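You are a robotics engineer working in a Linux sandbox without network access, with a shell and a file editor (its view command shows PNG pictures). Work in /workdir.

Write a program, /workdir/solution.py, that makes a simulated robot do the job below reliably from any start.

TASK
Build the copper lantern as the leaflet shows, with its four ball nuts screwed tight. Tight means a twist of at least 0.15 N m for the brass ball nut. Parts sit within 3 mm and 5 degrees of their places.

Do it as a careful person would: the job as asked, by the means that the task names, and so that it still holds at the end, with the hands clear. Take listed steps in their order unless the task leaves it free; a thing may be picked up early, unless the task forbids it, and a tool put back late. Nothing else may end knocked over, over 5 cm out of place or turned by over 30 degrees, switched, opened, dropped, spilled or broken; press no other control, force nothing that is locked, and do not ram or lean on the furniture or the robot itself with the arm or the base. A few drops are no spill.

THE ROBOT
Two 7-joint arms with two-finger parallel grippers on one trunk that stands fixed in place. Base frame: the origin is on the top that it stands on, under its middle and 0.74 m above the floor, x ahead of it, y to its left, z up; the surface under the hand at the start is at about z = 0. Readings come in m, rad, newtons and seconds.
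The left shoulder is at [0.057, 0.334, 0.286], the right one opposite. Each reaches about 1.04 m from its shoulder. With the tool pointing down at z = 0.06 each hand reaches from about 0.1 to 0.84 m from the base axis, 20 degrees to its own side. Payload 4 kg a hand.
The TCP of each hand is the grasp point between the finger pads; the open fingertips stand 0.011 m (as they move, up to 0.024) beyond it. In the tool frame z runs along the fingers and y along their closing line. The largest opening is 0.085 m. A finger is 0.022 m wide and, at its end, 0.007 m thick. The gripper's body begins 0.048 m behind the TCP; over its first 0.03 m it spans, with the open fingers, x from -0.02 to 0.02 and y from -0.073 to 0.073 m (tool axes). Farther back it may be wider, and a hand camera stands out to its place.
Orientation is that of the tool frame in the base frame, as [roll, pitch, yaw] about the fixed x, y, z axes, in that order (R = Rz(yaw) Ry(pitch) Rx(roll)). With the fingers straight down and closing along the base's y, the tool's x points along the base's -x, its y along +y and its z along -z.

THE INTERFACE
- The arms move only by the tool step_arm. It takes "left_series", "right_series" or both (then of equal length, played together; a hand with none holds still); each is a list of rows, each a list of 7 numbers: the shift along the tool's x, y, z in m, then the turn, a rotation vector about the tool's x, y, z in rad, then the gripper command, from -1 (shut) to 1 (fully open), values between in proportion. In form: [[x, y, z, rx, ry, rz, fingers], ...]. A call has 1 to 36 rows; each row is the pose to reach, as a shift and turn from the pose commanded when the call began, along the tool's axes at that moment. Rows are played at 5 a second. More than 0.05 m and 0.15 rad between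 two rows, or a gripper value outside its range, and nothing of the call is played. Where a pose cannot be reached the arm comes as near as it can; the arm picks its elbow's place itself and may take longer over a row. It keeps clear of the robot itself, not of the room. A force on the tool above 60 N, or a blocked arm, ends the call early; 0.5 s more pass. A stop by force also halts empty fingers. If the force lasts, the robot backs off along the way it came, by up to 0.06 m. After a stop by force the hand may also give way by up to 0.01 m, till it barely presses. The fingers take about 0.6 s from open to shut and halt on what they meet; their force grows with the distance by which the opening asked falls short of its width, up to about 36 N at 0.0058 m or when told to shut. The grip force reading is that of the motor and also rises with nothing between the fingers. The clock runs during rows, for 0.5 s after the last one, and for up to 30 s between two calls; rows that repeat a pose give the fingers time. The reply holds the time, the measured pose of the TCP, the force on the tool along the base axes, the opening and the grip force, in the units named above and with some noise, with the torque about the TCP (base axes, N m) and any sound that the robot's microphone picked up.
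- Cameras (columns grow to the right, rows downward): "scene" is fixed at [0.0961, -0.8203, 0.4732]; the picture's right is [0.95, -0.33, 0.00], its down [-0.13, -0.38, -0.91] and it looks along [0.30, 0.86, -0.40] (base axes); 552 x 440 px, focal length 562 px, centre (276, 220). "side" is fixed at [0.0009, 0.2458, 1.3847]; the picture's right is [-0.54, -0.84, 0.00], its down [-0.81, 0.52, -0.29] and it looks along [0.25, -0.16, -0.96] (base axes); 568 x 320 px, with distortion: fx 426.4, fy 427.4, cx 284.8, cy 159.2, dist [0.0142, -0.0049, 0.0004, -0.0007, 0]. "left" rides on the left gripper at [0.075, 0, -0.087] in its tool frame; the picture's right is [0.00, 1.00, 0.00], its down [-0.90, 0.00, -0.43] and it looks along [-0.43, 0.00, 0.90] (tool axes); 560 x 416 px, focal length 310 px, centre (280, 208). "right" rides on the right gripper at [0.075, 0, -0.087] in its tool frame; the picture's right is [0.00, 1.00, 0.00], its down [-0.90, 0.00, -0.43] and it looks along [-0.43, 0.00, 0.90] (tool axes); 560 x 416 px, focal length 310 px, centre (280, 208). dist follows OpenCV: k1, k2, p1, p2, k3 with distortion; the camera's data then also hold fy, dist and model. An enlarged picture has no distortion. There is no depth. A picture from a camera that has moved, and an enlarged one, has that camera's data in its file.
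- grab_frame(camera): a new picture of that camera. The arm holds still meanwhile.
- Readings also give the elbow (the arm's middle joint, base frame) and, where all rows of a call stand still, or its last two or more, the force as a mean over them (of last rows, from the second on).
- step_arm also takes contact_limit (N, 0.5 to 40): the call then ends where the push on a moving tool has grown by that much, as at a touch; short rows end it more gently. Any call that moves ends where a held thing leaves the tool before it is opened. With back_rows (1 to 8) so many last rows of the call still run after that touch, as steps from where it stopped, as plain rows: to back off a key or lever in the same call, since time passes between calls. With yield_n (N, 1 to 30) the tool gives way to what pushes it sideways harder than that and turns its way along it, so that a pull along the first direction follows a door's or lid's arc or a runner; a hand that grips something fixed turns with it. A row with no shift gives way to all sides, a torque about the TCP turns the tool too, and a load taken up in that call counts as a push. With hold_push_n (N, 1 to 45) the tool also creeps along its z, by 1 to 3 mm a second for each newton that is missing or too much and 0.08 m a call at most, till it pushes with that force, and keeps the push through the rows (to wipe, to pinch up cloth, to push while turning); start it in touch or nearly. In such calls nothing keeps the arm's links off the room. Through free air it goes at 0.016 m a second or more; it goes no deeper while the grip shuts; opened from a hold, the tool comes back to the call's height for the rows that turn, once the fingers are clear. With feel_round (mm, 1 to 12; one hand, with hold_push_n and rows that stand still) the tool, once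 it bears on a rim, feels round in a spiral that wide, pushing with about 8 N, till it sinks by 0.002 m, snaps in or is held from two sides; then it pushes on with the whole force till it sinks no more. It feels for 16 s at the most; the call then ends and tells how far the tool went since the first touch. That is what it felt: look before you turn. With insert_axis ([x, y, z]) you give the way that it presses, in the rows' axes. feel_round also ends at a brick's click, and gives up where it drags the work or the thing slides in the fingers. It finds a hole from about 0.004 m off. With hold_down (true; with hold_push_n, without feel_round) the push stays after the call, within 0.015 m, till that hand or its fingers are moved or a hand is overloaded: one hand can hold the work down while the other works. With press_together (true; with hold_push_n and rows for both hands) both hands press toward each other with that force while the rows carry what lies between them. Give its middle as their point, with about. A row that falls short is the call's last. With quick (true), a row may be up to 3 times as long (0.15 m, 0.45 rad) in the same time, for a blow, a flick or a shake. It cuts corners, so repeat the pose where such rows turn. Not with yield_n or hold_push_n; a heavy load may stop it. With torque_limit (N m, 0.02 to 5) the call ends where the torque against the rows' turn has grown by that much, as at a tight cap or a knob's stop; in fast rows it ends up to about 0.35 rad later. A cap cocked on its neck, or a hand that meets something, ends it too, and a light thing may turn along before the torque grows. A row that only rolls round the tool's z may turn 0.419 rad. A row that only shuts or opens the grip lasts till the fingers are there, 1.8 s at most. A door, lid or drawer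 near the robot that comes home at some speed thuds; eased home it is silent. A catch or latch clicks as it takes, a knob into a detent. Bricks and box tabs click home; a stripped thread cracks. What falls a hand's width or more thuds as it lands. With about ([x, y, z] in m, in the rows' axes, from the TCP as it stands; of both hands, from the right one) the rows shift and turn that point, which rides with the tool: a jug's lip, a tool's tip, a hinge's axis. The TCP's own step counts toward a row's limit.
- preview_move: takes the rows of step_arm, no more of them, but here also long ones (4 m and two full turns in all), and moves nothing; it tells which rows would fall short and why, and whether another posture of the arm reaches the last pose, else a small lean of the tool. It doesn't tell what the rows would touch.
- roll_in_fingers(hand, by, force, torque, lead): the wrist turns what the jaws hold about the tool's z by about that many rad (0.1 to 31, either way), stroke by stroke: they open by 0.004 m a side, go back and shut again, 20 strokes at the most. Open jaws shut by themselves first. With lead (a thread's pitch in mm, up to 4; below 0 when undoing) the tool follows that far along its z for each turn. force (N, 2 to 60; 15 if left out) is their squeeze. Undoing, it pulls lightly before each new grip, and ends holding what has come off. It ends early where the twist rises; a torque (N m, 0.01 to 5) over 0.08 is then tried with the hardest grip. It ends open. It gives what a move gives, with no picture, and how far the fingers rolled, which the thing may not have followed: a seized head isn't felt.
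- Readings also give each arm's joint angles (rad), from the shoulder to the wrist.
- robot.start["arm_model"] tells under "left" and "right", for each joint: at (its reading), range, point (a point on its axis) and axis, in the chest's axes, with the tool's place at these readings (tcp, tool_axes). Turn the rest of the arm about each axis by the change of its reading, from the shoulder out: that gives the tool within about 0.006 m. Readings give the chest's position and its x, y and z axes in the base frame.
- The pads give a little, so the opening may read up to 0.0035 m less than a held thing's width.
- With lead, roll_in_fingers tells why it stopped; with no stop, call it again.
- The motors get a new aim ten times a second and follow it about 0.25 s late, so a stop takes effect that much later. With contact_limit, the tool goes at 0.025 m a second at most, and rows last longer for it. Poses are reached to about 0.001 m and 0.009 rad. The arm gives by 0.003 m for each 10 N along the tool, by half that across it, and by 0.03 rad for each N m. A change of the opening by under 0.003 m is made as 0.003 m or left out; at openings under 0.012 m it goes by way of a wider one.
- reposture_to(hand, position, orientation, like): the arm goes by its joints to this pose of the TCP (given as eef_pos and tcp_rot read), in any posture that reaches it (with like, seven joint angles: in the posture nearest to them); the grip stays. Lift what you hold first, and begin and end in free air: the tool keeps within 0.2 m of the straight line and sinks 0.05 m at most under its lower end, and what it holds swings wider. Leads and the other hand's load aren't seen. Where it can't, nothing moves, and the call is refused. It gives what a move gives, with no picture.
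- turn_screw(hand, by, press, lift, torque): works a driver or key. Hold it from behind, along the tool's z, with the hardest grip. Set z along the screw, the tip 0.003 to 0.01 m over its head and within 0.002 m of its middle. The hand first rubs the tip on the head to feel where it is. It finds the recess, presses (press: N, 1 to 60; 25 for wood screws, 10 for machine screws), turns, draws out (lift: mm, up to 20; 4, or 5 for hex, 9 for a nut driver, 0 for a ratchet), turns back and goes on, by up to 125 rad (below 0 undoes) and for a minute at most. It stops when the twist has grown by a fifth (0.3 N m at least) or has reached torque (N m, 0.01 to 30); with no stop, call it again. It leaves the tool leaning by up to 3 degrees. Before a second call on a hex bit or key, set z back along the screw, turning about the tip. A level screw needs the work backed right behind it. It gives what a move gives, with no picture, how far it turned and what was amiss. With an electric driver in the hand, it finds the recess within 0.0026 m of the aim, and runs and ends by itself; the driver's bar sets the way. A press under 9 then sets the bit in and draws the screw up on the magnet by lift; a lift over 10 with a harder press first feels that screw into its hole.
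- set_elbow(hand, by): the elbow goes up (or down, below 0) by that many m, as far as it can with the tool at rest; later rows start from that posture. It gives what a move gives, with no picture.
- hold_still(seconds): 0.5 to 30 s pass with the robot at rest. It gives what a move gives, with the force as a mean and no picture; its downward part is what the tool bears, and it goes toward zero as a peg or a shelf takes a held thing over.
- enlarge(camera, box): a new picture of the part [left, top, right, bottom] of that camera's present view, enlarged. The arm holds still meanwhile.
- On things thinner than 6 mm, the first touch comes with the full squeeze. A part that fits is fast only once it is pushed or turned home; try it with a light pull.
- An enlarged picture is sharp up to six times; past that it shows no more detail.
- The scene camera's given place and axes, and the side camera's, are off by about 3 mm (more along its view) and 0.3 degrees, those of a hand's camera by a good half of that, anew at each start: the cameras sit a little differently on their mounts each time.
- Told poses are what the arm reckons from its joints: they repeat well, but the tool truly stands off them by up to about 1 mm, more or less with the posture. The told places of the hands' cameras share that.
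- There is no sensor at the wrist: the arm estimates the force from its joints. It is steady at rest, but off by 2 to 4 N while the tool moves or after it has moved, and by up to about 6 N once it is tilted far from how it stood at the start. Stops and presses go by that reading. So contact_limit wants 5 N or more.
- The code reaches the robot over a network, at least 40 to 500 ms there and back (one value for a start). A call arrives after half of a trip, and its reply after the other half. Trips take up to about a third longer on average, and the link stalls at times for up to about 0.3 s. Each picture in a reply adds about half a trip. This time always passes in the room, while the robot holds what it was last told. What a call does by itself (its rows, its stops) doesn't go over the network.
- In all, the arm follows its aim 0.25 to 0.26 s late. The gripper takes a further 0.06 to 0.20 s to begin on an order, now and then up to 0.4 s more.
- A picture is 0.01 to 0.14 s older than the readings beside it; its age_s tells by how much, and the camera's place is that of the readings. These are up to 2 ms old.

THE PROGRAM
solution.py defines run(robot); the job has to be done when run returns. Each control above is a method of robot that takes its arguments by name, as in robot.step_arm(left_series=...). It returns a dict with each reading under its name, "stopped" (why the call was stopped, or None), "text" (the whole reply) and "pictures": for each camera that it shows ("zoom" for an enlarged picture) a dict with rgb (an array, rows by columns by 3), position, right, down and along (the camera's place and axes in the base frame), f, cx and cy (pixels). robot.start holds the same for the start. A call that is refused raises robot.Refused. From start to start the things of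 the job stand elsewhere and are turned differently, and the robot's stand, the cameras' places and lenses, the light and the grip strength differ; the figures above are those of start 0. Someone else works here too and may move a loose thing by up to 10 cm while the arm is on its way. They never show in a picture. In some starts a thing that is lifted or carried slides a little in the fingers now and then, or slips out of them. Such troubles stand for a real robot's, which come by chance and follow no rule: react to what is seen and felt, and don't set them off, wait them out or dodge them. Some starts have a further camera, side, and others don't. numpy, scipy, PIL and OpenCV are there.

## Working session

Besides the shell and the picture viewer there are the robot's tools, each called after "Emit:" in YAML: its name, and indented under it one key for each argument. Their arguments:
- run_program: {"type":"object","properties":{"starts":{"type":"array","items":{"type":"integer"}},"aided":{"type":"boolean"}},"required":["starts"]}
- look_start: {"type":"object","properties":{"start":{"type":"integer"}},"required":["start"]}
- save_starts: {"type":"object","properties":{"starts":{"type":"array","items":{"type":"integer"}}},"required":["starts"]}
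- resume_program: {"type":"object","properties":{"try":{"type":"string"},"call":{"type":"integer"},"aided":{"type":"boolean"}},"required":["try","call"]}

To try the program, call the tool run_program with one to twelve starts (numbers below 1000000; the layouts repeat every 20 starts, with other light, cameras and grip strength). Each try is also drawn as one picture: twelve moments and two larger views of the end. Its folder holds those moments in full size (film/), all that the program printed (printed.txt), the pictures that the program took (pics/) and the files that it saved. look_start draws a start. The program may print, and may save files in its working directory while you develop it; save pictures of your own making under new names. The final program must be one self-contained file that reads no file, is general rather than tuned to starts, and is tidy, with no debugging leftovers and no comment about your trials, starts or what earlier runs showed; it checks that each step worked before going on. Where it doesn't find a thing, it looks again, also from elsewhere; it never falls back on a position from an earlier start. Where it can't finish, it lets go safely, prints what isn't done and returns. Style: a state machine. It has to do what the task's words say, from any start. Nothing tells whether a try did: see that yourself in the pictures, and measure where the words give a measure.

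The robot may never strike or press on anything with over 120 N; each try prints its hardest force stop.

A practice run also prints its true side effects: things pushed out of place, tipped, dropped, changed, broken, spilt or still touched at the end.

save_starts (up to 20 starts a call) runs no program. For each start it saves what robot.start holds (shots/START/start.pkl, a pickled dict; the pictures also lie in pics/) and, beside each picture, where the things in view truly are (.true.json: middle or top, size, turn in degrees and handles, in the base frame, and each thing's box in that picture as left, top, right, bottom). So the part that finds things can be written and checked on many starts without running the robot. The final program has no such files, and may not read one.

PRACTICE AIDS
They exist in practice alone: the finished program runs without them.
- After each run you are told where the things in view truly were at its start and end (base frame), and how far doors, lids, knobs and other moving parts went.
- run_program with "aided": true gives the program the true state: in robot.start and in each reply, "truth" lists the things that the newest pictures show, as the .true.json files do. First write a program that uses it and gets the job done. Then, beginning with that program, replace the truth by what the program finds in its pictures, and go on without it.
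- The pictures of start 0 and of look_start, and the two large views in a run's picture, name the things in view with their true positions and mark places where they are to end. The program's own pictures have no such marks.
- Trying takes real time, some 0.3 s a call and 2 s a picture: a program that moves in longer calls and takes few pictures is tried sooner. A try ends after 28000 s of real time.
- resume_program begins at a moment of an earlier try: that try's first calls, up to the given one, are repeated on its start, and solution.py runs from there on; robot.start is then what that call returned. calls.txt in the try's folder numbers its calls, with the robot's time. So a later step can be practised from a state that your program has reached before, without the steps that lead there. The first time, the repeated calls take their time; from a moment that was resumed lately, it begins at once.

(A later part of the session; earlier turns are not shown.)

```bash
cd /workdir; sed -n 1080,1470p solution.py
```

```text
    """The things found so far, and the room that unknown things may take up."""

    def __init__(self):
        self.base, self.things, self.mistaken = None, [], []
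        self.room = self.first_room = None
        self.blocked = []           # poses of the tool that did not work out
        self.upset = False          # whether anything has fallen so far

    def all_of(self, shape):
        return [thing for thing in self.things if thing.shape is shape]

    def loose(self, shape):
        """The parts that may be taken next; one that lies askew on the lantern comes before all others."""
        things = [thing for thing in self.all_of(shape) if thing.seat is None]
        return [thing for thing in things if thing.astray] or things

    def fitted(self, shape=None):
        return [thing for thing in self.things if thing.seat is not None and shape in (None, thing.shape)]

    def free_seats(self, job):
        return [seat for seat in job.seats if all(apart(seat, thing.seat) > 0.01 for thing in self.fitted(job.shape))]

    def next_job(self):
        return next((job for job in LEAFLET if self.free_seats(job)), None)

    def lose(self, thing):
        """Forgets a part that may have ended up anywhere, and any way up."""
        self.things = [other for other in self.things if other is not thing]
        self.upset = True

    def bodies(self, but=()):
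        return [(thing.shape.solids, thing.T, 0.7 * MM) for thing in self.things if thing not in but]

    def move_base(self, T):
        self.base.T = T
        for thing in self.fitted():
            thing.T = T @ thing.seat

    def lantern(self):
        """The base with all that is fitted, as one shape. Panes have play, so they only hide."""
        edges, solids = [BASE.edges], list(BASE.solids)
        for thing in self.fitted():
            rows = thing.shape.edges if thing.shape is FRAME else thing.shape.edges[::2]
            solids += [Solid(apply(thing.seat, solid.corners) / MM) for solid in thing.shape.solids]
            if thing.checked and thing.shape is not PANE:
                edges.append(placed(rows, thing.seat))
        edges = np.vstack(edges)
        bold = np.arange(len(edges)) % (len(edges) // 150) == 0
        return Shape("lantern", [edges[bold]], [edges[~bold]], solids, BASE.period, "any", round_spots(62, 25, 8))

    def match_seated(self, thing, view):
        """Looks for a fitted part at its seat, where a pane may lean in its groove."""
        spans = (2 * MM, 2 * MM, 0, 0, 0, 0)
        doubt = [2 * MM, 2 * MM, 0.7 * MM, 0.01, 0.01, 0.05 if thing.shape.period else 1e-6]
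        if thing.shape is PANE:
            spans, doubt = (1 * MM, 0, 0, 0.06, 0, 0), [1 * MM, 0.7 * MM, 0.5 * MM, 0.05, 0.005, 0.01]
        return locate(thing.shape, level(self.base.T) @ thing.seat, [view], spans, doubt, self.bodies(but=[thing]))

    # ------------------------------------------------------------ taking stock

    def places(self, shape):
        """Where a part of this shape could stand: on the free table, or on its own rack."""
        cells, heights = TABLE_CELLS, np.zeros(len(TABLE_CELLS))
        for thing in self.things:
            if thing.shape is POST_RACK and shape in (NUT, POST) or thing.shape is PANE_RACK and shape is PANE:
                heights[thing.covers(cells, 0)] = shape.stored_at
            elif thing.shape is FRAME_REST and shape is FRAME:
                heights[thing.covers(cells, 0.02)] = shape.stored_at
            else:
                heights[thing.covers(cells, 0.005)] = np.nan
        if shape in RACKS and not self.all_of(RACKS[shape]):
            heights += shape.stored_at
        return np.c_[cells, heights][~np.isnan(heights)]

    def find_base(self, views):
        """The cameras are not calibrated yet and may disagree, so one view that bears the base out will do."""
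        for match in detect(BASE, views, np.c_[TABLE_CELLS, np.zeros(len(TABLE_CELLS))]):
            singles = (fit(BASE, match.T, [view], resting_doubt(BASE), reach=3 * MM) for view in views)
            if any(single.share > CONFIRMED and single.count > 200 for single in singles):
                self.base = Thing(BASE, match.T)
                self.things = [self.base]
                return
        raise Trouble("the lantern base was not found")

    def find_lantern(self, views):
        """Finds the base again, with whatever it carries by now."""
        lantern, before = self.lantern(), grounded(self.base.T)
        cells = TABLE_CELLS[norm(TABLE_CELLS - before[:2, 3]) < 0.15]
        found = detect(lantern, views, np.c_[cells, np.zeros(len(cells))])[:1]
        starts = [before] + [m.T @ upright(yaw=a) for m in found for a in QUARTERS]
        nearest = sorted(views, key=lambda view: apart(view.camera, starts[-1]))[:4]
        best = max((fit(lantern, T, nearest, resting_doubt(BASE)) for T in starts),
                   key=lambda m: m.share - 0.02 * abs(wrap(yaw_of(m.T) - yaw_of(before))))
        if best.share < FOUND:
            raise Trouble("the lantern was not found")
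        self.move_base(best.T)

    def find_parts(self, views):
        """Forgets the loose parts and finds them anew.

        From afar a squat part looks much the same any way up, so after a fall it only counts where it stood before.
        """
        before = [t for t in self.things if not t.askew]
        self.things = [t for t in self.things if t.shape not in JOBS or t.seat is not None or t.astray]
        for shape in (FRAME, ROOF, PANE, POST, HOLDER, TEA_LIGHT, NUT):
            missing = len(JOBS[shape].seats) - len(self.all_of(shape))
            if missing:
                self.find(shape, views, missing)
            if self.upset and shape.height < 2 * shape.radius:
                self.things = [t for t in self.things if t.shape is not shape or t.seat is not None or t.astray
                               or any(old.shape is shape and apart(old.T, t.T) < 4 * MM for old in before)]

    def find(self, shape, views, missing):
        """Adds the likeliest parts of a shape. A slot of their rack speaks for one, an earlier mistake against it."""
        others = self.bodies()
        matches = [m for m in detect(shape, views, self.places(shape), others, missing) if m.share > FOUND]
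        if shape in SLOTS:
            if not self.all_of(RACKS[shape]):
                self.find_rack(shape, matches, views)
            slots = [rack.T @ slot for rack in self.all_of(RACKS[shape]) for slot in SLOTS[shape]]
            matches += [Match(m.T, m.share + 0.2, m.count) for m in confirm(shape, slots, views, others)
                        if m.share > FOUND]
        for match in matches:
            match.share -= 0.1 * sum(t.shape is shape and apart(t.T, match.T) < 0.008 for t in self.mistaken)
        matches = [m for m in distinct(matches, missing) if m.share > FOUND + 0.08]
        self.things += [Thing(shape, m.T) for m in matches]
        if shape is FRAME and matches and not self.all_of(FRAME_REST):
            self.find_frame_rest(matches[0].T, views)

    def find_rack(self, shape, matches, views):
        """Adds the rack, which is sought under pairs of parts that stand as far apart as two of its slots."""
        rack, guesses = RACKS[shape], []
        for a, b in sorted(itertools.permutations(matches, 2), key=lambda pair: -pair[0].share - pair[1].share):
            x, y = (b.T - a.T)[:2, 3]
            guesses += [upright(*a.T[:2, 3], shape.stored_at, np.arctan2(-x, y)) @ inv(first)
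                        for first, second in itertools.combinations(SLOTS[shape], 2)
                        if abs(apart(first, second) - np.hypot(x, y)) < 5 * MM]
        found = distinct([locate(rack, T, views, (3 * MM, 3 * MM, 0, 0, 0, 0.04), resting_doubt(rack), step=1.5 * MM)
                          for T in guesses[:12]], 1)
        self.things += [Thing(rack, m.T) for m in found if m.share > FOUND]

    def find_frame_rest(self, T, views):
        """The frame lies on a bar that runs across its window one way or the other."""
        def bare(rest):
            spots = apply(rest, [(0, y * MM, 12 * MM) for y in (-28, -22, 22, 28)])
            return sum(view.sample(view.colour("table"), view.project(spots)).sum()
                       for view in views if view.shows(view.project(spots)).all())

        self.things.append(Thing(FRAME_REST, min((upright(*T[:2, 3], 0, yaw_of(T) + a) for a in QUARTERS[:2]),
                                                 key=bare)))

    def suspects(self, shape, views):
        """Where a part may lie in any posture: most likely at a new blot on the table, else on or by something."""
        table = np.c_[TABLE_CELLS, np.zeros(len(TABLE_CELLS))]
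        blots = ndimage.label(self.room[..., :1] < 0)[0]
        old = np.isin(blots, np.r_[0, blots[self.first_room < 0]])
        lone = room_at(VOXEL * ndimage.distance_transform_edt(old), table) < (0 if old.all() else 0.02)
        room = room_at(self.room, table)
        beside, upon = (room < 0.015) & (room_at(self.first_room, table) > room + 0.015), []
        for thing in (thing for thing in self.things if thing.shape.radius > 0.06):
            beside |= thing.covers(TABLE_CELLS, 0.03) & ~thing.covers(TABLE_CELLS, 0)
            top = apply(thing.T, thing.shape.solids[0].corners)[:, 2].max()
            upon.append(table[thing.covers(TABLE_CELLS, 0.01)] + UP * top)
        others = self.bodies()
        matches = confirm(shape, [self.base.T @ seat for seat in self.free_seats(JOBS[shape])], views, others)
        matches = [Match(match.T, match.share + 0.3, 0) for match in matches if match.share > CONFIRMED]
        for places, credit in [(table[lone], 0.3), (table[beside & ~lone], 0)] + [(top, 0) for top in upon]:
            for posture in POSTURES[shape]:
                for match in detect(posture, views, coloured_places(posture, views, places, others), others):
                    mistakes = sum(t.shape is shape and apart(t.T, match.T) < 0.012 for t in self.mistaken)
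                    matches.append(Match(match.T, match.share * min(match.count / 100, 1) + credit - 0.2 * mistakes, 0))
        return [match.T for match in distinct(matches, 4)]

    def runs_through_pane(self, thing):
        """The bars of a pane can pass for a post."""
        return thing.shape is POST and any(pane.gap(apply(thing.T, POST.spots)).min() < 5 * MM
                                           for pane in self.all_of(PANE))

    def map_room(self, views):
        """Whatever no camera saw through, down to the table or to a known thing, counts as taken.

        The tall things are leaflets, whose faces slope away from the robot.
        """
        centres = TABLE_CORNER + VOXEL * (np.indices(VOXEL_COUNTS).reshape(3, -1).T + 0.5)
        known = [solid.corners for solid in STAND] + [apply(thing.T, solid.corners)
                                                      for thing in self.things for solid in thing.shape.solids]
        free = np.zeros(len(centres), bool)
        for view in views:
            explained = view.colour("table").astype(np.uint8)
            for corners in known:
                if apply(inv(view.camera), corners)[:, 2].min() > 0.03:
                    cv2.fillConvexPoly(explained, cv2.convexHull(view.project(corners).astype(np.int32)), 1)
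            explained = cv2.morphologyEx(explained, cv2.MORPH_CLOSE, np.ones((7, 7), np.uint8))
            free |= view.sample(explained * view.clear, view.project(centres)) > 0
        taken = np.logical_and.accumulate(~free.reshape(VOXEL_COUNTS), axis=2)
        tall = taken[..., round(0.15 / VOXEL)]
        slopes = 3 + 2.1 * ndimage.distance_transform_edt(tall, sampling=(1, 10))
        taken[tall] &= np.arange(VOXEL_COUNTS[2]) < slopes[tall, None]
        self.room = VOXEL * (ndimage.distance_transform_edt(~taken) - ndimage.distance_transform_edt(taken) - 0.5)
        if self.first_room is None:
            self.first_room = self.room[..., :1].copy()

    # ------------------------------------------------------------ clearance

    def tightness(self, tool, opening, taken):
        """How crowded the hand is at a pose: 0 with room to spare, infinite where it would touch."""
        points = apply(tool, hand_skin(round(opening / MM)))
        low = points[points[:, 2] < 0.23]
        gaps = [np.inf if points[:, 2].min() > 1.5 * MM else 0]
        gaps += [solid.gap(points[::3]).min() - 0.008 for solid in STAND if solid.gap(tool[:3, 3]) < 0.3]
        for thing in self.things:
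            near = low[norm(low[:, :2] - thing.T[:2, 3]) < thing.shape.radius + 0.02]
            near = near[near[:, 2] < thing.corners[:, 2].max() + 0.02]
            gap = thing.gap(near).min(initial=1)
            gaps.append(gap + 0.012 if thing is taken and gap > 2 * MM else gap)
        if min(gaps) < 1.0 * MM:
            return np.inf
        return sum(map(crowding, gaps)) + 2 * crowding(max(room_at(self.room, points).min() - 0.01, -0.04))


# ---------------------------------------------------------------- planning

DETOUR = 5                  # the cost of setting a part down on the way


class Plan:
    """Which arm takes which part by which grip, and where it goes: a seat, or a spot on the table."""

    def __init__(self, cost, arm, thing, grip, goal, seat, job):
        self.cost, self.arm, self.thing, self.grip, self.goal, self.seat = cost, arm, thing, grip, goal, seat
        self.job, self.righting, self.origin = job, thing.toppled, None


def overhead(foot, grip):
    """The tool's pose with the part straight above `foot`, at travelling height."""
    under_foot = 8 * MM * (grip[2, 3] < 0.02) + POST.height * tilt_of(foot) / np.pi
    return raised(foot, CLEAR_HEIGHT - foot[2, 3] + under_foot) @ grip


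def viewpoint(foot, grip):
    """Where the goal is looked at from; a part that is held off its middle is moved out of the view."""
    aside = (foot @ grip)[:3, 1] * inv(grip)[1, 3]
    return shifted(overhead(foot, grip), 2.6 * aside)


def pad_spot(heights, leans):
    """Where on the pads to hold a point, (across, behind the tip), so that they clear the table in each lean."""
    across = np.arange(-7, 8)[:, None] * MM
    spare = heights - 2.5 * MM - 11 * MM * np.abs(np.sin(leans)) - across * np.sin(leans)
    depths = np.minimum((spare / np.maximum(np.cos(leans), 0.05)).min(axis=1), 12 * MM)
    best = (np.minimum(depths, 11 * MM - np.abs(across[:, 0])) - 0.01 * np.abs(across[:, 0])).argmax()
    return across[best, 0], depths[best]


class Planner:
    """Weighs the ways of moving one of a job's parts."""

    def __init__(self, world, arms, job):
        self.world, self.arms, self.job, self.known = world, arms, job, {}

    def cost(self, arm, foot, grip, taken=None, job=None):
        """What speaks against this arm holding a part at `foot`."""
        tool = foot @ grip
        key = (tool.round(4) + 0.0).tobytes()
        if (arm, key) not in self.known:
            poses = [tool, (tool + overhead(foot, grip)) / 2, overhead(foot, grip)]
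            self.known[arm, key] = max(map(arm.strain, poses if taken else poses + [viewpoint(foot, grip)]))
            if self.job.shape is NUT and not taken and not job:
                self.known[arm, key] += abs(arm.posture(tool)[0][6])
        if self.known[arm, key] < np.inf and key not in self.known:
            self.known[key] = (self.world.tightness(tool, (job or self.job).straddle, taken)
                               + 2 * DETOUR * sum(mismatch(tool, T) < 0.025 for T in self.world.blocked))
        return self.known[arm, key] + self.known.get(key, 0)

    def plans(self, goals, lean, extra):
        """The best way to one of the goals, which are (pose, seat) pairs, for each good grip."""
        plans = []
        for arm, thing in itertools.product(self.arms, self.world.loose(self.job.shape) if goals else []):
            grips = [(0, grip) for grip in self.job.grips(lean)]
            if thing.shape is FRAME and self.world.upset:
                grips += [(DETOUR, raised(grip, 8.5 * MM)) for _, grip in grips]
            picks = sorted(((shallow + self.cost(arm, thing.T, grip, thing), grip) for shallow, grip in grips),
                           key=lambda pick: pick[0])
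            for pick_cost, grip in picks[:8]:
                if pick_cost == np.inf:
                    break
                ways = [(self.cost(arm, T @ upright(yaw=turn), grip)
                         + 0.05 * abs(wrap(yaw_of(T) + turn - yaw_of(thing.T))), T @ upright(yaw=turn), seat)
                        for T, seat in goals for turn in self.job.turns]
                cost, goal, seat = min(ways, key=lambda way: way[0])
                if cost < np.inf:
                    cost += pick_cost + extra + 2 * DETOUR * thing.stagings * (seat is None)
                    plans.append(Plan(cost, arm, thing, grip, goal, seat, self.job))
        return plans

    def free_spots(self, arms, radius, reach=(0.3, 0.62)):
        """Roomy places on the table within this reach of one of the arms, best first."""
        cells = np.mgrid[0.12:0.56:0.02, -0.44:0.45:0.02].reshape(2, -1).T
        points = np.c_[cells, np.full(len(cells), 0.004)]
        others = [thing.gap(points) for thing in self.world.things] + [solid.gap(points) for solid in STAND]
        room = np.min(others + [room_at(self.world.room, points)], axis=0)
        scores = np.minimum(room - radius, 0.06) - 0.05 * norm(cells - self.world.base.T[:2, 3])
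        easy = np.any([np.digitize(norm(cells - arm.shoulder[:2]), reach) == 1 for arm in arms], axis=0)
        scores[~easy | (room < radius + 0.015)] = -np.inf
        return [upright(*cells[k]) for k in peaks(cells, scores, 0.05, 12)]

    def staging_goals(self):
        """Spots where a part can be set down, to be taken from there straight to its seat."""
        seats = [self.world.base.T @ seat @ upright(yaw=turn)
                 for seat in self.world.free_seats(self.job) for turn in self.job.turns]
        fitters = [arm for arm in self.arms
                   if any(self.cost(arm, T, grip) < 6 for T in seats for grip in self.job.grips(0)[:8])]
        return [(T, None) for T in self.free_spots(fitters, self.job.shape.radius)] if fitters else []

    def tumbles(self, thing):
        """Yields (cost, grip, width, pose on the table) for turning a toppled part about the line of the grip.

        It is stood up, laid from its head onto its side, or just moved. A post may stand on either end;
        the other parts settle onto their feet from a slight tilt.
        """
        job, tilt = self.job, tilt_of(thing.T)
        waist = apply(thing.T, job.waist)
        steps = [(0, min(tilt - 0.27, 1.62)) if tilt < 2.06 else (DETOUR, tilt - 0.27 - np.pi / 2)]
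        if thing.shape is POST:
            steps = [(0, tilt), (0, tilt - np.pi)]
        steps.append((2 * DETOUR, 0))
        for yaw, (cost, step) in itertools.product(ALL_ROUND[::2] if tilt > 3 else [bearing(thing.T)], steps):
            turned = pose(turn=(0, -step, 0)) @ inv(upright(*waist, yaw)) @ thing.T
            turned = raised(turned, -apply(turned, job.shape.corners)[:, 2].min())
            heights = np.array([waist[2] - thing.corners[:, 2].min(), apply(turned, job.waist)[2]])
            for side, lean in itertools.product((1, -1), np.radians(np.arange(-37.5, 38, 7.5))):
                leans = np.array([lean, lean + side * step])
                across, depth = pad_spot(heights, leans)
                if depth > 2 * MM and -0.67 < leans[1] < 1.12:
                    tool = tool_pose(waist, yaw + (side < 0) * np.pi, lean)
                    grip = inv(thing.T) @ tool @ pose((-across, 0, depth - fingertip_reach(job.width)))
                    yield cost + leans @ leans + 10 * MM / depth, grip, job.width, turned

    def shuffles(self, thing):
        """Yields the same for merely moving a toppled part into the open, by whatever grip there is room for."""
        middle, corners = apply(thing.T, thing.shape.middle), thing.corners
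        turned = shifted(thing.T, -np.r_[middle[:2], corners[:, 2].min()])
        holds = [upright(*middle, bearing(thing.T) + yaw) @ upright(x * MM) for yaw in ALL_ROUND for x in (0, -6, 6)]
        if thing.shape is POST:
            holds = [upright(*apply(thing.T, UP * z * MM), bearing(thing.T) + yaw)
                     for yaw in (0, np.pi) for z in range(10, 100, 10)]
        for hold, lean, most in itertools.product(holds, LEANS[[0, 3, 4, 7, 8]], (8 * MM, 1.5 * MM)):
            sides = apply(inv(hold), corners)[:, 1]
            point, width = apply(hold, (0, (sides.min() + sides.max()) / 2, 0)), np.ptp(sides)
            across, depth = pad_spot(point[2] - corners[:, 2].min(), np.array([lean]))
            depth = min(depth, most)
            if depth > 1 * MM and width < 0.07:
                tool = tool_pose(point, yaw_of(hold), lean) @ pose((-across, 0, depth - fingertip_reach(width)))
                awkward = 3 * abs(np.sin(2 * (yaw_of(hold) - bearing(thing.T)))) + norm(point - middle) / 0.02
                yield 2 * DETOUR + awkward + abs(lean) + 6 * MM / depth, inv(thing.T) @ tool, width, turned

    def setting_down(self, arm, thing, spot, grip, job, turned):
        """The best (cost, pose) for a toppled part at a spot. A hand that leans far points away from its shoulder."""
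        outward, tool, options = np.arctan2(*(spot[:3, 3] - arm.shoulder)[1::-1]), turned @ grip, []
        for twist in np.arange(-2, 3) * (0.25 if lean_of(tool) > STEEP else 1):
            goal = spot @ upright(yaw=outward + twist - heading_of(tool)) @ turned
            cost = self.cost(arm, goal, grip, None, job) + 4 * max(abs(outward) - 1, 0)
            if abs(goal[2, 2]) < 0.9:
                next_grip = self.cost(arm, spot, tool_pose(0.03 * UP, outward, -0.5), thing)
                cost += abs(wrap(bearing(goal) - outward)) + min(next_grip, DETOUR)
            options.append((cost, goal))
        return min(options, key=lambda option: option[0])

    def rightings(self, thing, ways):
        """The plans for a toppled part, by cost."""
        shape, plans = thing.shape, []
        ways = [(cost, grip, self.job.across(width), turned) for cost, grip, width, turned in ways]
        for arm in self.arms:
            spots = {True: self.free_spots([arm], shape.radius + 0.01, (0.54, 0.76)),
                     False: self.free_spots([arm], max(shape.radius, shape.height / 2))}
            picks = [(way[0] + self.cost(arm, thing.T, way[1], thing, way[2]), *way[1:]) for way in ways]
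            for pick_cost, grip, job, turned in sorted(picks, key=lambda pick: pick[0])[:6]:
                goals = [self.setting_down(arm, thing, spot, grip, job, turned)
                         for spot in spots[lean_of(turned @ grip) > STEEP]]
                plans += [Plan(pick_cost + cost, arm, thing, grip, goal, None, job)
                          for cost, goal in sorted(goals, key=lambda option: option[0])[:3]]
        return sorted((plan for plan in plans if plan.cost < np.inf), key=lambda plan: plan.cost)

    def best_first(self):
        """Yields the plans by cost; leaning grips and detours are only worked out when they are needed."""
        first = self.world.loose(self.job.shape)[0]
        if first.toppled:
            plans = self.rightings(first, self.tumbles(first))
            if not plans or plans[0].cost > 2.5 * DETOUR:
                plans += self.rightings(first, self.shuffles(first))
            yield from sorted(plans, key=lambda plan: plan.cost)
```

```bash
cd /workdir; sed -n 1470,1760p solution.py
```

```text
            yield from sorted(plans, key=lambda plan: plan.cost)
            return
        goals = {False: [(self.world.base.T @ seat, seat) for seat in self.world.free_seats(self.job)]}
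        kinds = [(4 * abs(lean), lean, False) for lean in self.job.leans]
        if self.job.shape not in (PANE, FRAME):
            kinds += [(4 * abs(lean) + DETOUR, lean, True) for lean in LEANS]
        plans = []
        for least, lean, staged in sorted(kinds):
            while plans and plans[0].cost < least + 1.5:
                yield plans.pop(0)
            if staged not in goals:
                goals[staged] = self.staging_goals()
            plans = sorted(plans + self.plans(goals[staged], lean, least), key=lambda plan: plan.cost)
        yield from plans


# ---------------------------------------------------------------- the state machine

class State(enum.Enum):
    SURVEY = enum.auto()
    CHOOSE = enum.auto()
    APPROACH = enum.auto()
    GRASP = enum.auto()
    LIFT = enum.auto()
    CARRY = enum.auto()
    ALIGN = enum.auto()
    INSERT = enum.auto()
    SCREW = enum.auto()
    RELEASE = enum.auto()
    CHECK = enum.auto()
    TAKE_UP = enum.auto()
    SET_UP = enum.auto()
    REVISIT = enum.auto()
    REGRIP = enum.auto()
    PUT_BACK = enum.auto()
    RECOVER = enum.auto()
    GIVE_UP = enum.auto()
    FINISH = enum.auto()
    DONE = enum.auto()


SURVEY_ROWS = {"left": (0.39, 0.22, 0.05, -0.12), "right": (-0.56, -0.39, -0.22, -0.05, 0.12)}
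HOVER = 6 * MM
TIGHT = 0.24                # N m; well over what the leaflet asks, as the wrist's reading is rough
MOST_LEAN = np.radians(1.5)
RETRY_SHIFTS = np.array([(0, 0), (0, 0), (1, 0), (-1, 0), (0, 1), (0, -1), (2.5, 0), (-2.5, 0)]) * MM
MOST_PLANS = 30
MOST_REVISITS = 8
MOST_SETBACKS = 20          # in a row, with no part fitted between them


class Builder:
    """Each state is a method that returns the next state."""

    def __init__(self, robot):
        self.robot = robot
        self.arms = [Arm(robot, "left"), Arm(robot, "right")]
        self.world = World()
        self.calibrated = self.lantern_lost = False
        self.plan = None
        self.held = None            # the part's pose in the tool frame, while one is held
        self.surveys = self.setbacks = self.retries = 0

    # ------------------------------------------------------------ looking

    def make_way_for(self, arm):
        for other in self.arms:
            if other is not arm:
                other.park()

    def survey_views(self):
        """Pictures of the whole table; each survey takes them from other places."""
        views, aside = [], (0, 0.04, -0.04)[self.surveys % 3]
        for arm in self.arms:
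            self.make_way_for(arm)
            arm.asked = WIDEST
            for k, y in enumerate(SURVEY_ROWS[arm.side]):
                x = (0.42, 0.25)[(k + (arm.side == "left") + self.surveys) % 2]
                arm.swing(tool_pose((x, y + aside + arm.sign * 0.075, 0.38), -arm.sign * np.pi / 2))
                views.append(arm.look())
        self.surveys += 1
        return views

    def views_from(self, arm, tools, points):
        self.make_way_for(arm)
        views = []
        for tool in tools:
            arm.swing(tool)
            views.append(arm.look(points))
        return views

    def calibrate_cameras(self):
        base = self.world.base
        for arm in reversed(self.arms):
            views = self.views_from(arm, arm.round_about(raised(base.T, 0.215)[:3, 3]), base.corners)
            base.T = calibrate(arm.lens, views, base.T)
        self.calibrated = True

    def close_views(self, place, size):
        """Pictures of a place from four sides; the hand keeps as far off as things around it demand."""
        aloof = np.array([0.33, np.clip(place[1], -0.5, 0.4), 0.38])
        for share in np.linspace(0, 1, 6):
            rounds = {arm: arm.round_about((1 - share) * np.r_[place[:2], 0.215] + share * aloof) for arm in self.arms}
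            costs = {arm: max(arm.strain(tool) + self.world.tightness(tool, WIDEST, None) for tool in tools)
                     + 40 * norm(tools[0][:2, 3] - place[:2]) for arm, tools in rounds.items()}
            arm = min(costs, key=costs.get)
            if costs[arm] < 2.5 + 40 * share * norm(place[:2] - aloof[:2]):
                break
        return self.views_from(arm, rounds[arm], place + size * np.array(list(itertools.product((-1, 1), repeat=3))))

    def search(self, shape, views):
        """Looks closely at whatever might be a part that has fallen, and adds it if it is one."""
        world = self.world
        for guess in world.suspects(shape, views):
            size = max(shape.radius, shape.height / 2)
            close = self.close_views(guess[:3, 3] + UP * min(shape.radius, shape.height / 2), size)
            match = examine(shape, guess, close, world.bodies())
            thing = Thing(shape, match.T)
            if match.share > CONFIRMED and not world.runs_through_pane(thing):
                thing.askew = tilt_of(match.T) * size > 2.5 * MM
                world.things.append(thing)
                world.map_room(views)
                return
            world.mistaken.append(Thing(shape, guess))

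    def sight_part(self, span, turn):
        """Finds the wanted part within `span` of where it was seen; returns the view."""
        arm, thing = self.plan.arm, self.plan.thing
        view = arm.look(thing.corners, span + 3 * MM)
        spans = (span, span, 0, 0, 0, turn if thing.shape.period else 0)
        match = locate(thing.shape, level(thing.T), [view], spans, resting_doubt(thing.shape),
                       self.world.bodies(but=[thing]), step=span / 7)
        if match.share < CONFIRMED or match.count < 20:
            thing.astray = False
            self.world.mistaken.append(thing)
            raise Trouble(f"the {thing.shape.name} is not where it was")
        thing.T = match.T
        return view

    def sight_lantern(self, span, doubt):
        """Finds the lantern within `span` of where it was seen, if enough of it shows; returns the view."""
        arm, world = self.plan.arm, self.world
        lantern, others = world.lantern(), world.bodies(but=[world.base] + world.fitted())
        view = arm.look(apply(world.base.T, lantern.corners), span)
        match = locate(lantern, grounded(world.base.T), [view], (span, span, 0, 0, 0, span / 0.1),
                       [doubt, doubt, 0.7 * MM, 0.003, 0.003, doubt / 0.1], others, step=1.2 * MM)
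        if match.count >= 60:
            if match.share < FOUND:
                self.lantern_lost = True
                raise Trouble("the lantern is not where it was")
            world.move_base(match.T)
        return view

    def sight_rod(self):
        """Takes the lantern's place from the very rod that the nut goes on, as the frame has play on the rods."""
        world, rod = self.world, grounded(self.goal())
        view = self.plan.arm.look(apply(rod, ROD_TIP.corners))
        match = locate(ROD_TIP, rod, [view], (2 * MM, 2 * MM, 0, 0, 0, 0), [3 * MM] * 2 + [1e-6] * 4,
                       [(NUT.solids, self.plan.thing.T, 0.7 * MM)], step=0.7 * MM)
        world.move_base(shifted(grounded(world.base.T), (match.T - rod)[:3, 3] * (match.share > CONFIRMED)))

    def sight_held(self):
        """Finds how the part now sits in the fingers. Only edges that run across the picture show a slide."""
        arm, thing, shape = self.plan.arm, self.plan.thing, self.plan.thing.shape
        if not self.holding():
            raise Trouble(f"the {shape.name} is no longer between the fingers")
        start, room = arm.at @ self.held, max(self.plan.job.depth - self.slide(), 4 * MM)
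        view = arm.look(np.vstack([apply(T, shape.corners) for T in (start, raised(start, -room))]), 6 * MM)
        across = shape.edges[np.abs(view.trace(shape.edges, start[None])[1][0, :, 1]) > 0.5]
        spin = {ROOF: 0.05, FRAME: 0.01, PANE: 0.005}.get(shape, 1e-6)
        doubt = [0.6 * MM, 0.3 * MM, 0.4 * MM, 0.005, 0.01, spin]
        pivot = plumb(arm.at)
        firm = fit(shape, start, [view], doubt, pivot=pivot, reach=1.2 * MM, edges=across)
        slid = locate(shape, raised(start, -room / 2), [view], (3 * MM, 0, room / 2 + 6 * MM, 0, 0.03, 0),
                      [2 * MM, 0.3 * MM, room, 0.01, 0.015, spin], pivot=pivot, step=0.7 * MM, edges=across)
        match = fit(shape, (slid if slid.share > firm.share + 0.12 else firm).T, [view], doubt, pivot=pivot,
                    reach=0.7 * MM)
        if match.share < CONFIRMED:
            raise Trouble(f"the {shape.name} does not show in the fingers")
        self.held, thing.T = inv(view.tool) @ match.T, match.T

    def sight_placed(self):
        """Finds the part that was let go, at its seat or close to it; None if it does not show."""
        arm, thing, goal = self.plan.arm, self.plan.thing, self.goal()
        view = arm.look(apply(goal, thing.shape.corners), 8 * MM)
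        match = self.world.match_seated(thing, view)
        astray = locate(thing.shape, raised(goal, 5 * MM), [view], (7 * MM, 7 * MM, 7 * MM, 0, 0, 0),
                        [8 * MM, 8 * MM, 8 * MM, 0.05, 0.05, 0.05 if thing.shape.period else 1e-6],
                        self.world.bodies(but=[thing]), step=1.4 * MM)
        if astray.share > match.share + 0.15:
            match = astray
        return match.T if match.share > FOUND else None

    # ------------------------------------------------------------ handling

    def holding(self):
        return self.held is not None and self.plan.arm.opening > self.plan.job.squeeze + 1.2 * MM

    def slide(self):
        """How far the held part has slid down in the fingers."""
        return -(self.plan.grip @ self.held)[2, 3]

    def grip_pose(self):
        T, grip = self.plan.thing.T, self.plan.grip
        tool = level(T) @ grip
        tool[:2, 3] = (T @ grip)[:2, 3]
        return tool

    def grip_held(self):
        """The part's pose in the fingers that have just shut; the pads centre and square it."""
        offset = inv(self.plan.arm.at) @ self.grip_pose()
        return pose(offset[:3, 3] * (1, 0, 1), turn_of(offset) * (0, 1, 0)) @ inv(self.plan.grip)

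    def goal(self):
        """Where the part's foot has to go."""
        plan = self.plan
        if plan.seat is None:
            return plan.goal
        seat = level(self.world.base.T) @ plan.seat
        return seat @ upright(yaw=min(plan.job.turns, key=lambda a: abs(wrap(yaw_of(seat) + a - yaw_of(plan.goal)))))

    def entry(self):
        """How far above its goal the held part can first touch."""
        if self.plan.seat is not None:
            return self.plan.job.entry
        return {POST: 30 * MM, PANE: 13 * MM}.get(self.plan.thing.shape, 0) if self.plan.goal[2, 3] > 3 * MM else 0

    def bring_foot_to(self, height, guarded=False):
        """Takes the held part to a height over its goal, and makes up for what the arm stays short."""
        arm, goal = self.plan.arm, self.goal()
        aside = RETRY_SHIFTS[self.retries % len(RETRY_SHIFTS)]
        foot = shifted(goal, upright(yaw=heading_of(goal @ self.plan.grip))[:3, :3] @ (*aside, height))
        tool = foot @ inv(self.held)
        if not guarded:
            arm.slide(tool)
        elif arm.feel(straight(arm.aim, tool, 0.005), 10):
            raise Trouble(f"the {self.plan.thing.shape.name} met something on its way down")
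        short = (foot - arm.at @ self.held)[:3, 3] * (1, 1, 0)
        if guarded and norm(short) > 0.4 * MM:
            arm.nudge(0.6 * short)
        self.plan.thing.T = arm.at @ self.held

    def lower_to(self, tool):
        """Takes the hand over a pose and feels its way down to it."""
        arm = self.plan.arm
        arm.follow(straight(arm.aim, raised(tool, arm.aim[2, 3] - tool[2, 3])))
        if arm.feel(straight(arm.aim, tool, 0.005), 9):
            self.world.blocked.append(tool)
            raise Trouble("the hand met something on its way down")

    def shut(self):
        arm, job = self.plan.arm, self.plan.job
        arm.grip(job.squeeze)
        if abs(arm.opening - job.width + 1 * MM) > job.leeway or arm.opening < job.squeeze + 1.2 * MM:
            self.world.blocked.append(arm.at)
            raise Trouble(f"the fingers did not take the {job.shape.name}")

    def let_go(self):
        """Opens the fingers, only a crack at first, so that the part comes to rest before it is free to tip."""
        arm, job = self.plan.arm, self.plan.job
        for opening in (job.width + 4 * MM, job.straddle):
            if arm.asked < opening:
                arm.grip(opening)
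        self.held = None

    def withdraw(self):
        """Takes the hand clear of the part and all around it."""
        self.let_go()
        self.plan.arm.rise_to(max(CLEAR_HEIGHT, self.plan.thing.corners[:, 2].max()) + 0.038)

    # ------------------------------------------------------------ states

    def survey(self):
        """Finds the base and all loose parts from above."""
        if not self.surveys:
            for arm in self.arms:
                arm.rise_to(0.38)
            for arm in sorted(self.arms, key=lambda arm: -arm.sign * arm.at[1, 3]):
                arm.reposture(arm.parking)
        views = self.survey_views()
        if self.calibrated:
            self.world.find_lantern(views)
        else:
            self.world.find_base(views)
            self.calibrate_cameras()
        self.world.find_parts(views)
        self.world.map_room(views)
        self.lantern_lost, job = False, self.world.next_job()
        if job and not self.world.loose(job.shape):
            self.search(job.shape, views)
        return State.CHOOSE
```

```bash
cd /workdir; sed -n 1760,2020p solution.py
```

```text
        return State.CHOOSE

    def choose(self):
        """Takes the leaflet's next step and picks a part, an arm and a grip for it."""
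        self.plan, self.retries = None, 0
        if self.setbacks > MOST_SETBACKS:
            return State.GIVE_UP
        for thing in self.world.fitted():
            if not thing.checked and thing.revisits < MOST_REVISITS:
                self.plan = thing.plan
                return State.REVISIT
        job = self.world.next_job()
        if job is None:
            return State.FINISH
        if not self.world.loose(job.shape):
            self.setbacks += 2
            raise Trouble(f"no {job.shape.name} was found")
        for plan in itertools.islice(Planner(self.world, self.arms, job).best_first(), MOST_PLANS):
            self.make_way_for(plan.arm)
            above_part, above_goal = overhead(plan.thing.T, plan.grip), overhead(plan.goal, plan.grip)
            if plan.arm.can_follow([above_part, plan.thing.T @ plan.grip, above_part,
                                    viewpoint(plan.goal, plan.grip), above_goal, plan.goal @ plan.grip]):
                self.plan = plan
                return State.TAKE_UP if plan.thing.askew else State.APPROACH
        self.setbacks += 2
        raise Trouble(f"neither arm can move the {job.shape.name}")

    def approach(self):
        """Checks the part from above and lowers the open fingers round it."""
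        arm = self.plan.arm
        arm.asked = self.plan.job.straddle
        arm.swing(overhead(level(self.plan.thing.T), self.plan.grip))
        self.sight_part(9 * MM, 0.09)
        self.lower_to(self.grip_pose())
        return State.GRASP

    def grasp(self):
        """Centres the fingers on the part and shuts them."""
        arm, thing = self.plan.arm, self.plan.thing
        view = self.sight_part(4 * MM, 0.04)
        miss = (self.grip_pose() - view.tool)[:3, 3]
        if norm(miss) > 0.6 * MM:
            arm.nudge(miss)
        self.shut()
        self.held, self.plan.origin, thing.astray = self.grip_held(), level(thing.T), False
        return State.LIFT

    def lift(self):
        """Lifts the part and checks the hold; one that has slid too far goes back, to be taken anew."""
        plan = self.plan
        plan.arm.rise_to(overhead(plan.goal, plan.grip)[2, 3])
        self.sight_held()
        if self.slide() > plan.job.depth / 2 and plan.goal is not plan.origin and not self.retries:
            print(f"LIFT: the {plan.thing.shape.name} has slid by {self.slide() / MM:.0f} mm")
            return State.PUT_BACK
        return State.CARRY

    def carry(self):
        """Takes the part over its goal."""
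        arm, over_goal = self.plan.arm, raised(viewpoint(self.goal(), self.plan.grip), self.slide())
        arm.rise_to(over_goal[2, 3])
        arm.swing(over_goal)
        return State.ALIGN

    def align(self):
        """Lines the part up over its goal: first from travelling height, then from just above."""
        seated = self.plan.seat is not None
        self.sight_held()
        if seated:
            self.sight_lantern(7 * MM, 10 * MM)
        if seated and self.plan.thing.shape is NUT:
            self.sight_rod()
        high, low = CLEAR_HEIGHT - self.goal()[2, 3], self.entry() + HOVER
        self.bring_foot_to(high)
        self.bring_foot_to(low, guarded=True)
        if seated and high - low > 0.06:
            self.sight_lantern(1.2 * MM, 0.7 * MM)
            self.bring_foot_to(low)
        return State.INSERT

    def insert(self):
        """Lowers the part until it bears, and checks that this is at its seat."""
        plan, arm, thing = self.plan, self.plan.arm, self.plan.thing
        on_thread = thing.shape is NUT and plan.seat is not None
        bottom = self.goal()[2, 3] + THREAD * on_thread
        drop = (arm.at @ self.held)[2, 3] - bottom
        entered, beyond = min(HOVER + 4 * MM, drop), drop + (1.5 if plan.seat is None else 15) * MM
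        marks = [raised(arm.aim, -depth) for depth in (0, entered, max(drop - 4 * MM, entered), beyond)]
        path = [T for a, b, stride in zip(marks, marks[1:], (1 * MM, 5 * MM, 1 * MM)) for T in straight(a, b, stride)]
        touched = arm.feel(path, 8)
        thing.T = arm.at @ self.held
        short = thing.T[2, 3] - bottom
        if not touched and plan.seat is not None:
            raise Trouble(f"the {thing.shape.name} found nothing to stand on")
        if short > (0.6 * MM if on_thread else np.clip(self.entry() / 2, 3 * MM, 5 * MM)):
            raise Trouble(f"the {thing.shape.name} stopped {short / MM:.0f} mm too high")
        if plan.seat is None:
            return State.RELEASE
        self.sight_lantern(2.4 * MM, 1 * MM)
        thing.seat, thing.plan = plan.seat, plan
        return State.SCREW if on_thread else State.RELEASE

    def screw(self):
        """Turns the nut on. It is tight once the twist is reached at the end of its thread, or again and again."""
        arm, nut = self.plan.arm, self.plan.thing
        self.held = None
        turned, stopped = arm.roll(31.0, TIGHT)
        nut.turned, nut.stops = nut.turned + max(turned, 1.0), nut.stops + stopped
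        nut.T = raised(self.goal(), THREAD * max(1 - nut.turned / THREAD_TURN, 0))
        nut.tight = stopped and (nut.turned > 0.8 * THREAD_TURN or nut.stops > 2)
        if nut.tight:
            return State.RELEASE
        if nut.turned > (2 + nut.revisits / 2) * THREAD_TURN:
            raise Trouble("the ball nut does not come tight")
        return State.REGRIP if arm.at[2, 3] > self.grip_pose()[2, 3] + 3 * MM else State.SCREW

    def release(self):
        """Lets go and rises clear."""
        self.withdraw()
        if self.plan.seat is not None:
            return State.CHECK
        self.plan.thing.T = self.goal()
        self.plan.thing.stagings += 1
        self.setbacks += 1
        if self.plan.thing.askew:
            self.world.lose(self.plan.thing)
        return State.SURVEY if self.lantern_lost or self.plan.thing.askew else State.CHOOSE

    def check(self):
        """Looks whether the part sits as the leaflet shows, and whether the panes still stand upright."""
        thing, world = self.plan.thing, self.world
        view = self.sight_lantern(6 * MM, 5 * MM)
        goal, T = self.goal(), self.sight_placed()
        if T is None:
            world.lose(thing)
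            raise Trouble(f"the {thing.shape.name} does not show where it was put")
        miss = norm(apply(T, thing.shape.middle) - apply(goal, thing.shape.middle))
        if thing.shape is PANE:
            for pane in world.fitted(PANE):
                pane.checked &= tilt_of(world.match_seated(pane, view).T) < MOST_LEAN
        in_place = miss < 3 * MM and tilt_of(T) < (MOST_LEAN if thing.shape is PANE else np.radians(5))
        if in_place and (thing.tight or thing.shape is not NUT):
            thing.checked, self.setbacks = True, 0
            return State.CHOOSE
        print(f"CHECK: the {thing.shape.name} sits {miss / MM:.0f} mm off its place")
        thing.T, thing.revisits, self.setbacks = T, thing.revisits + 1, self.setbacks + 1
        if thing.shape is NUT or thing.shape is PANE and norm(T[:3, 3] - goal[:3, 3]) < 3 * MM:
            return State.REGRIP if thing.revisits < MOST_REVISITS else State.CHOOSE
        thing.seat, thing.astray = None, True
        return State.CHOOSE

    def take_up(self):
        """Takes a fallen part just as it lies."""
        plan, arm = self.plan, self.plan.arm
        arm.asked = plan.job.straddle
        arm.swing(overhead(plan.thing.T, plan.grip))
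        arm.raise_elbow()
        self.lower_to(plan.thing.T @ plan.grip)
        self.shut()
        self.held, plan.origin = inv(plan.grip), plan.thing.T
        return State.SET_UP if plan.righting else State.LIFT

    def set_up(self):
        """Turns a toppled part in the air and sets it down on the table."""
        plan, arm = self.plan, self.plan.arm
        tool, above = plan.goal @ plan.grip, overhead(plan.goal, plan.grip)
        arm.rise_to(overhead(plan.origin, plan.grip)[2, 3])
        arm.swing(above)
        arm.raise_elbow()
        self.lower_to(raised(tool, 6 * MM))
        arm.feel(straight(arm.aim, raised(tool, -2 * MM), 1 * MM), 8)
        return State.RELEASE

    def revisit(self):
        """Goes back over a fitted part that is not known to sit well."""
        arm = self.plan.arm
        self.plan.thing.revisits += 1
        self.make_way_for(arm)
        arm.asked = self.plan.job.straddle
        arm.swing(overhead(self.goal(), self.plan.grip))
        return State.CHECK

    def regrip(self):
        """Takes a fitted part anew where it stands: a nut to screw it on, a leaning pane to stand it upright."""
        arm, thing, goal = self.plan.arm, self.plan.thing, self.goal()
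        tool = goal @ self.plan.grip
        self.let_go()
        if thing.shape is NUT:
            height = np.clip(thing.T[2, 3] - goal[2, 3], 0, THREAD)
            self.lower_to(tool_pose(tool[:3, 3] + UP * height, heading_of(arm.aim)))
            return State.SCREW
        self.lower_to(shifted(tool, apply(thing.T, thing.shape.middle) - apply(goal, thing.shape.middle)))
        arm.slide(tool)
        arm.grip(self.plan.job.squeeze)
        return State.RELEASE

    def put_back(self):
        """Turns the plan round, so that the held part returns to where it was taken from."""
        self.plan.seat, self.plan.goal, self.retries = None, self.plan.origin, 0
        return State.CARRY

    def recover(self):
        """Tries again with the part that is still held, or else takes stock anew."""
        if self.setbacks > MOST_SETBACKS:
            return State.GIVE_UP
        if self.holding() and self.plan.thing.seat is None:
            self.retries += 1
            if self.plan.righting:
                self.plan.goal = self.plan.origin
                return State.SET_UP if self.retries < 3 else State.GIVE_UP
            hopeless = self.lantern_lost or self.retries >= len(RETRY_SHIFTS)
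            return State.PUT_BACK if hopeless and self.plan.goal is not self.plan.origin else State.CARRY
        if self.held is not None and self.plan.thing.seat is None:
            self.world.lose(self.plan.thing)
        if self.plan:
            self.withdraw()
        self.plan = None
        return State.SURVEY

    def give_up(self):
        """Sets down what is held: where it came from or, if the arm does not get there, straight below."""
        if self.holding():
            arm, above = self.plan.arm, overhead(self.plan.origin, self.plan.grip)
            with contextlib.suppress(Trouble):
                arm.rise_to(above[2, 3])
                arm.swing(above)
            arm.feel(straight(arm.aim, raised(arm.aim, -(arm.at @ self.held)[2, 3] - 0.01), 0.004), 8)
        if self.plan:
            self.withdraw()
        return State.FINISH

    def finish(self):
        """Tells what is not done, and takes both hands away."""
        missing = {job.shape.name: len(job.seats) - sum(thing.checked for thing in self.world.fitted(job.shape))
                   for job in LEAFLET}
        undone = [f"{count} x {name}" for name, count in missing.items() if count]
        print("Not done: " + ", ".join(undone) if undone else "The lantern is built.")
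        if not self.holding():
            for arm in self.arms:
                arm.park()
        return State.DONE

    def step(self, state):
        try:
            return getattr(self, state.name.lower())()
        except (Trouble, self.robot.Refused) as trouble:
            print(f"{state.name}: {trouble}")
            self.setbacks += 1
            return {State.GIVE_UP: State.FINISH, State.FINISH: State.DONE}.get(state, State.RECOVER)


def run(robot):
    builder, state = Builder(robot), State.SURVEY
    while state is not State.DONE:
        state = builder.step(state)
```

```bash
cd /workdir; grep -n "_log\|truth\|open(" solution.py; awk 'length>120' solution.py | wc -l; cp solution.py w/final_v1.py
```

```text
0
```

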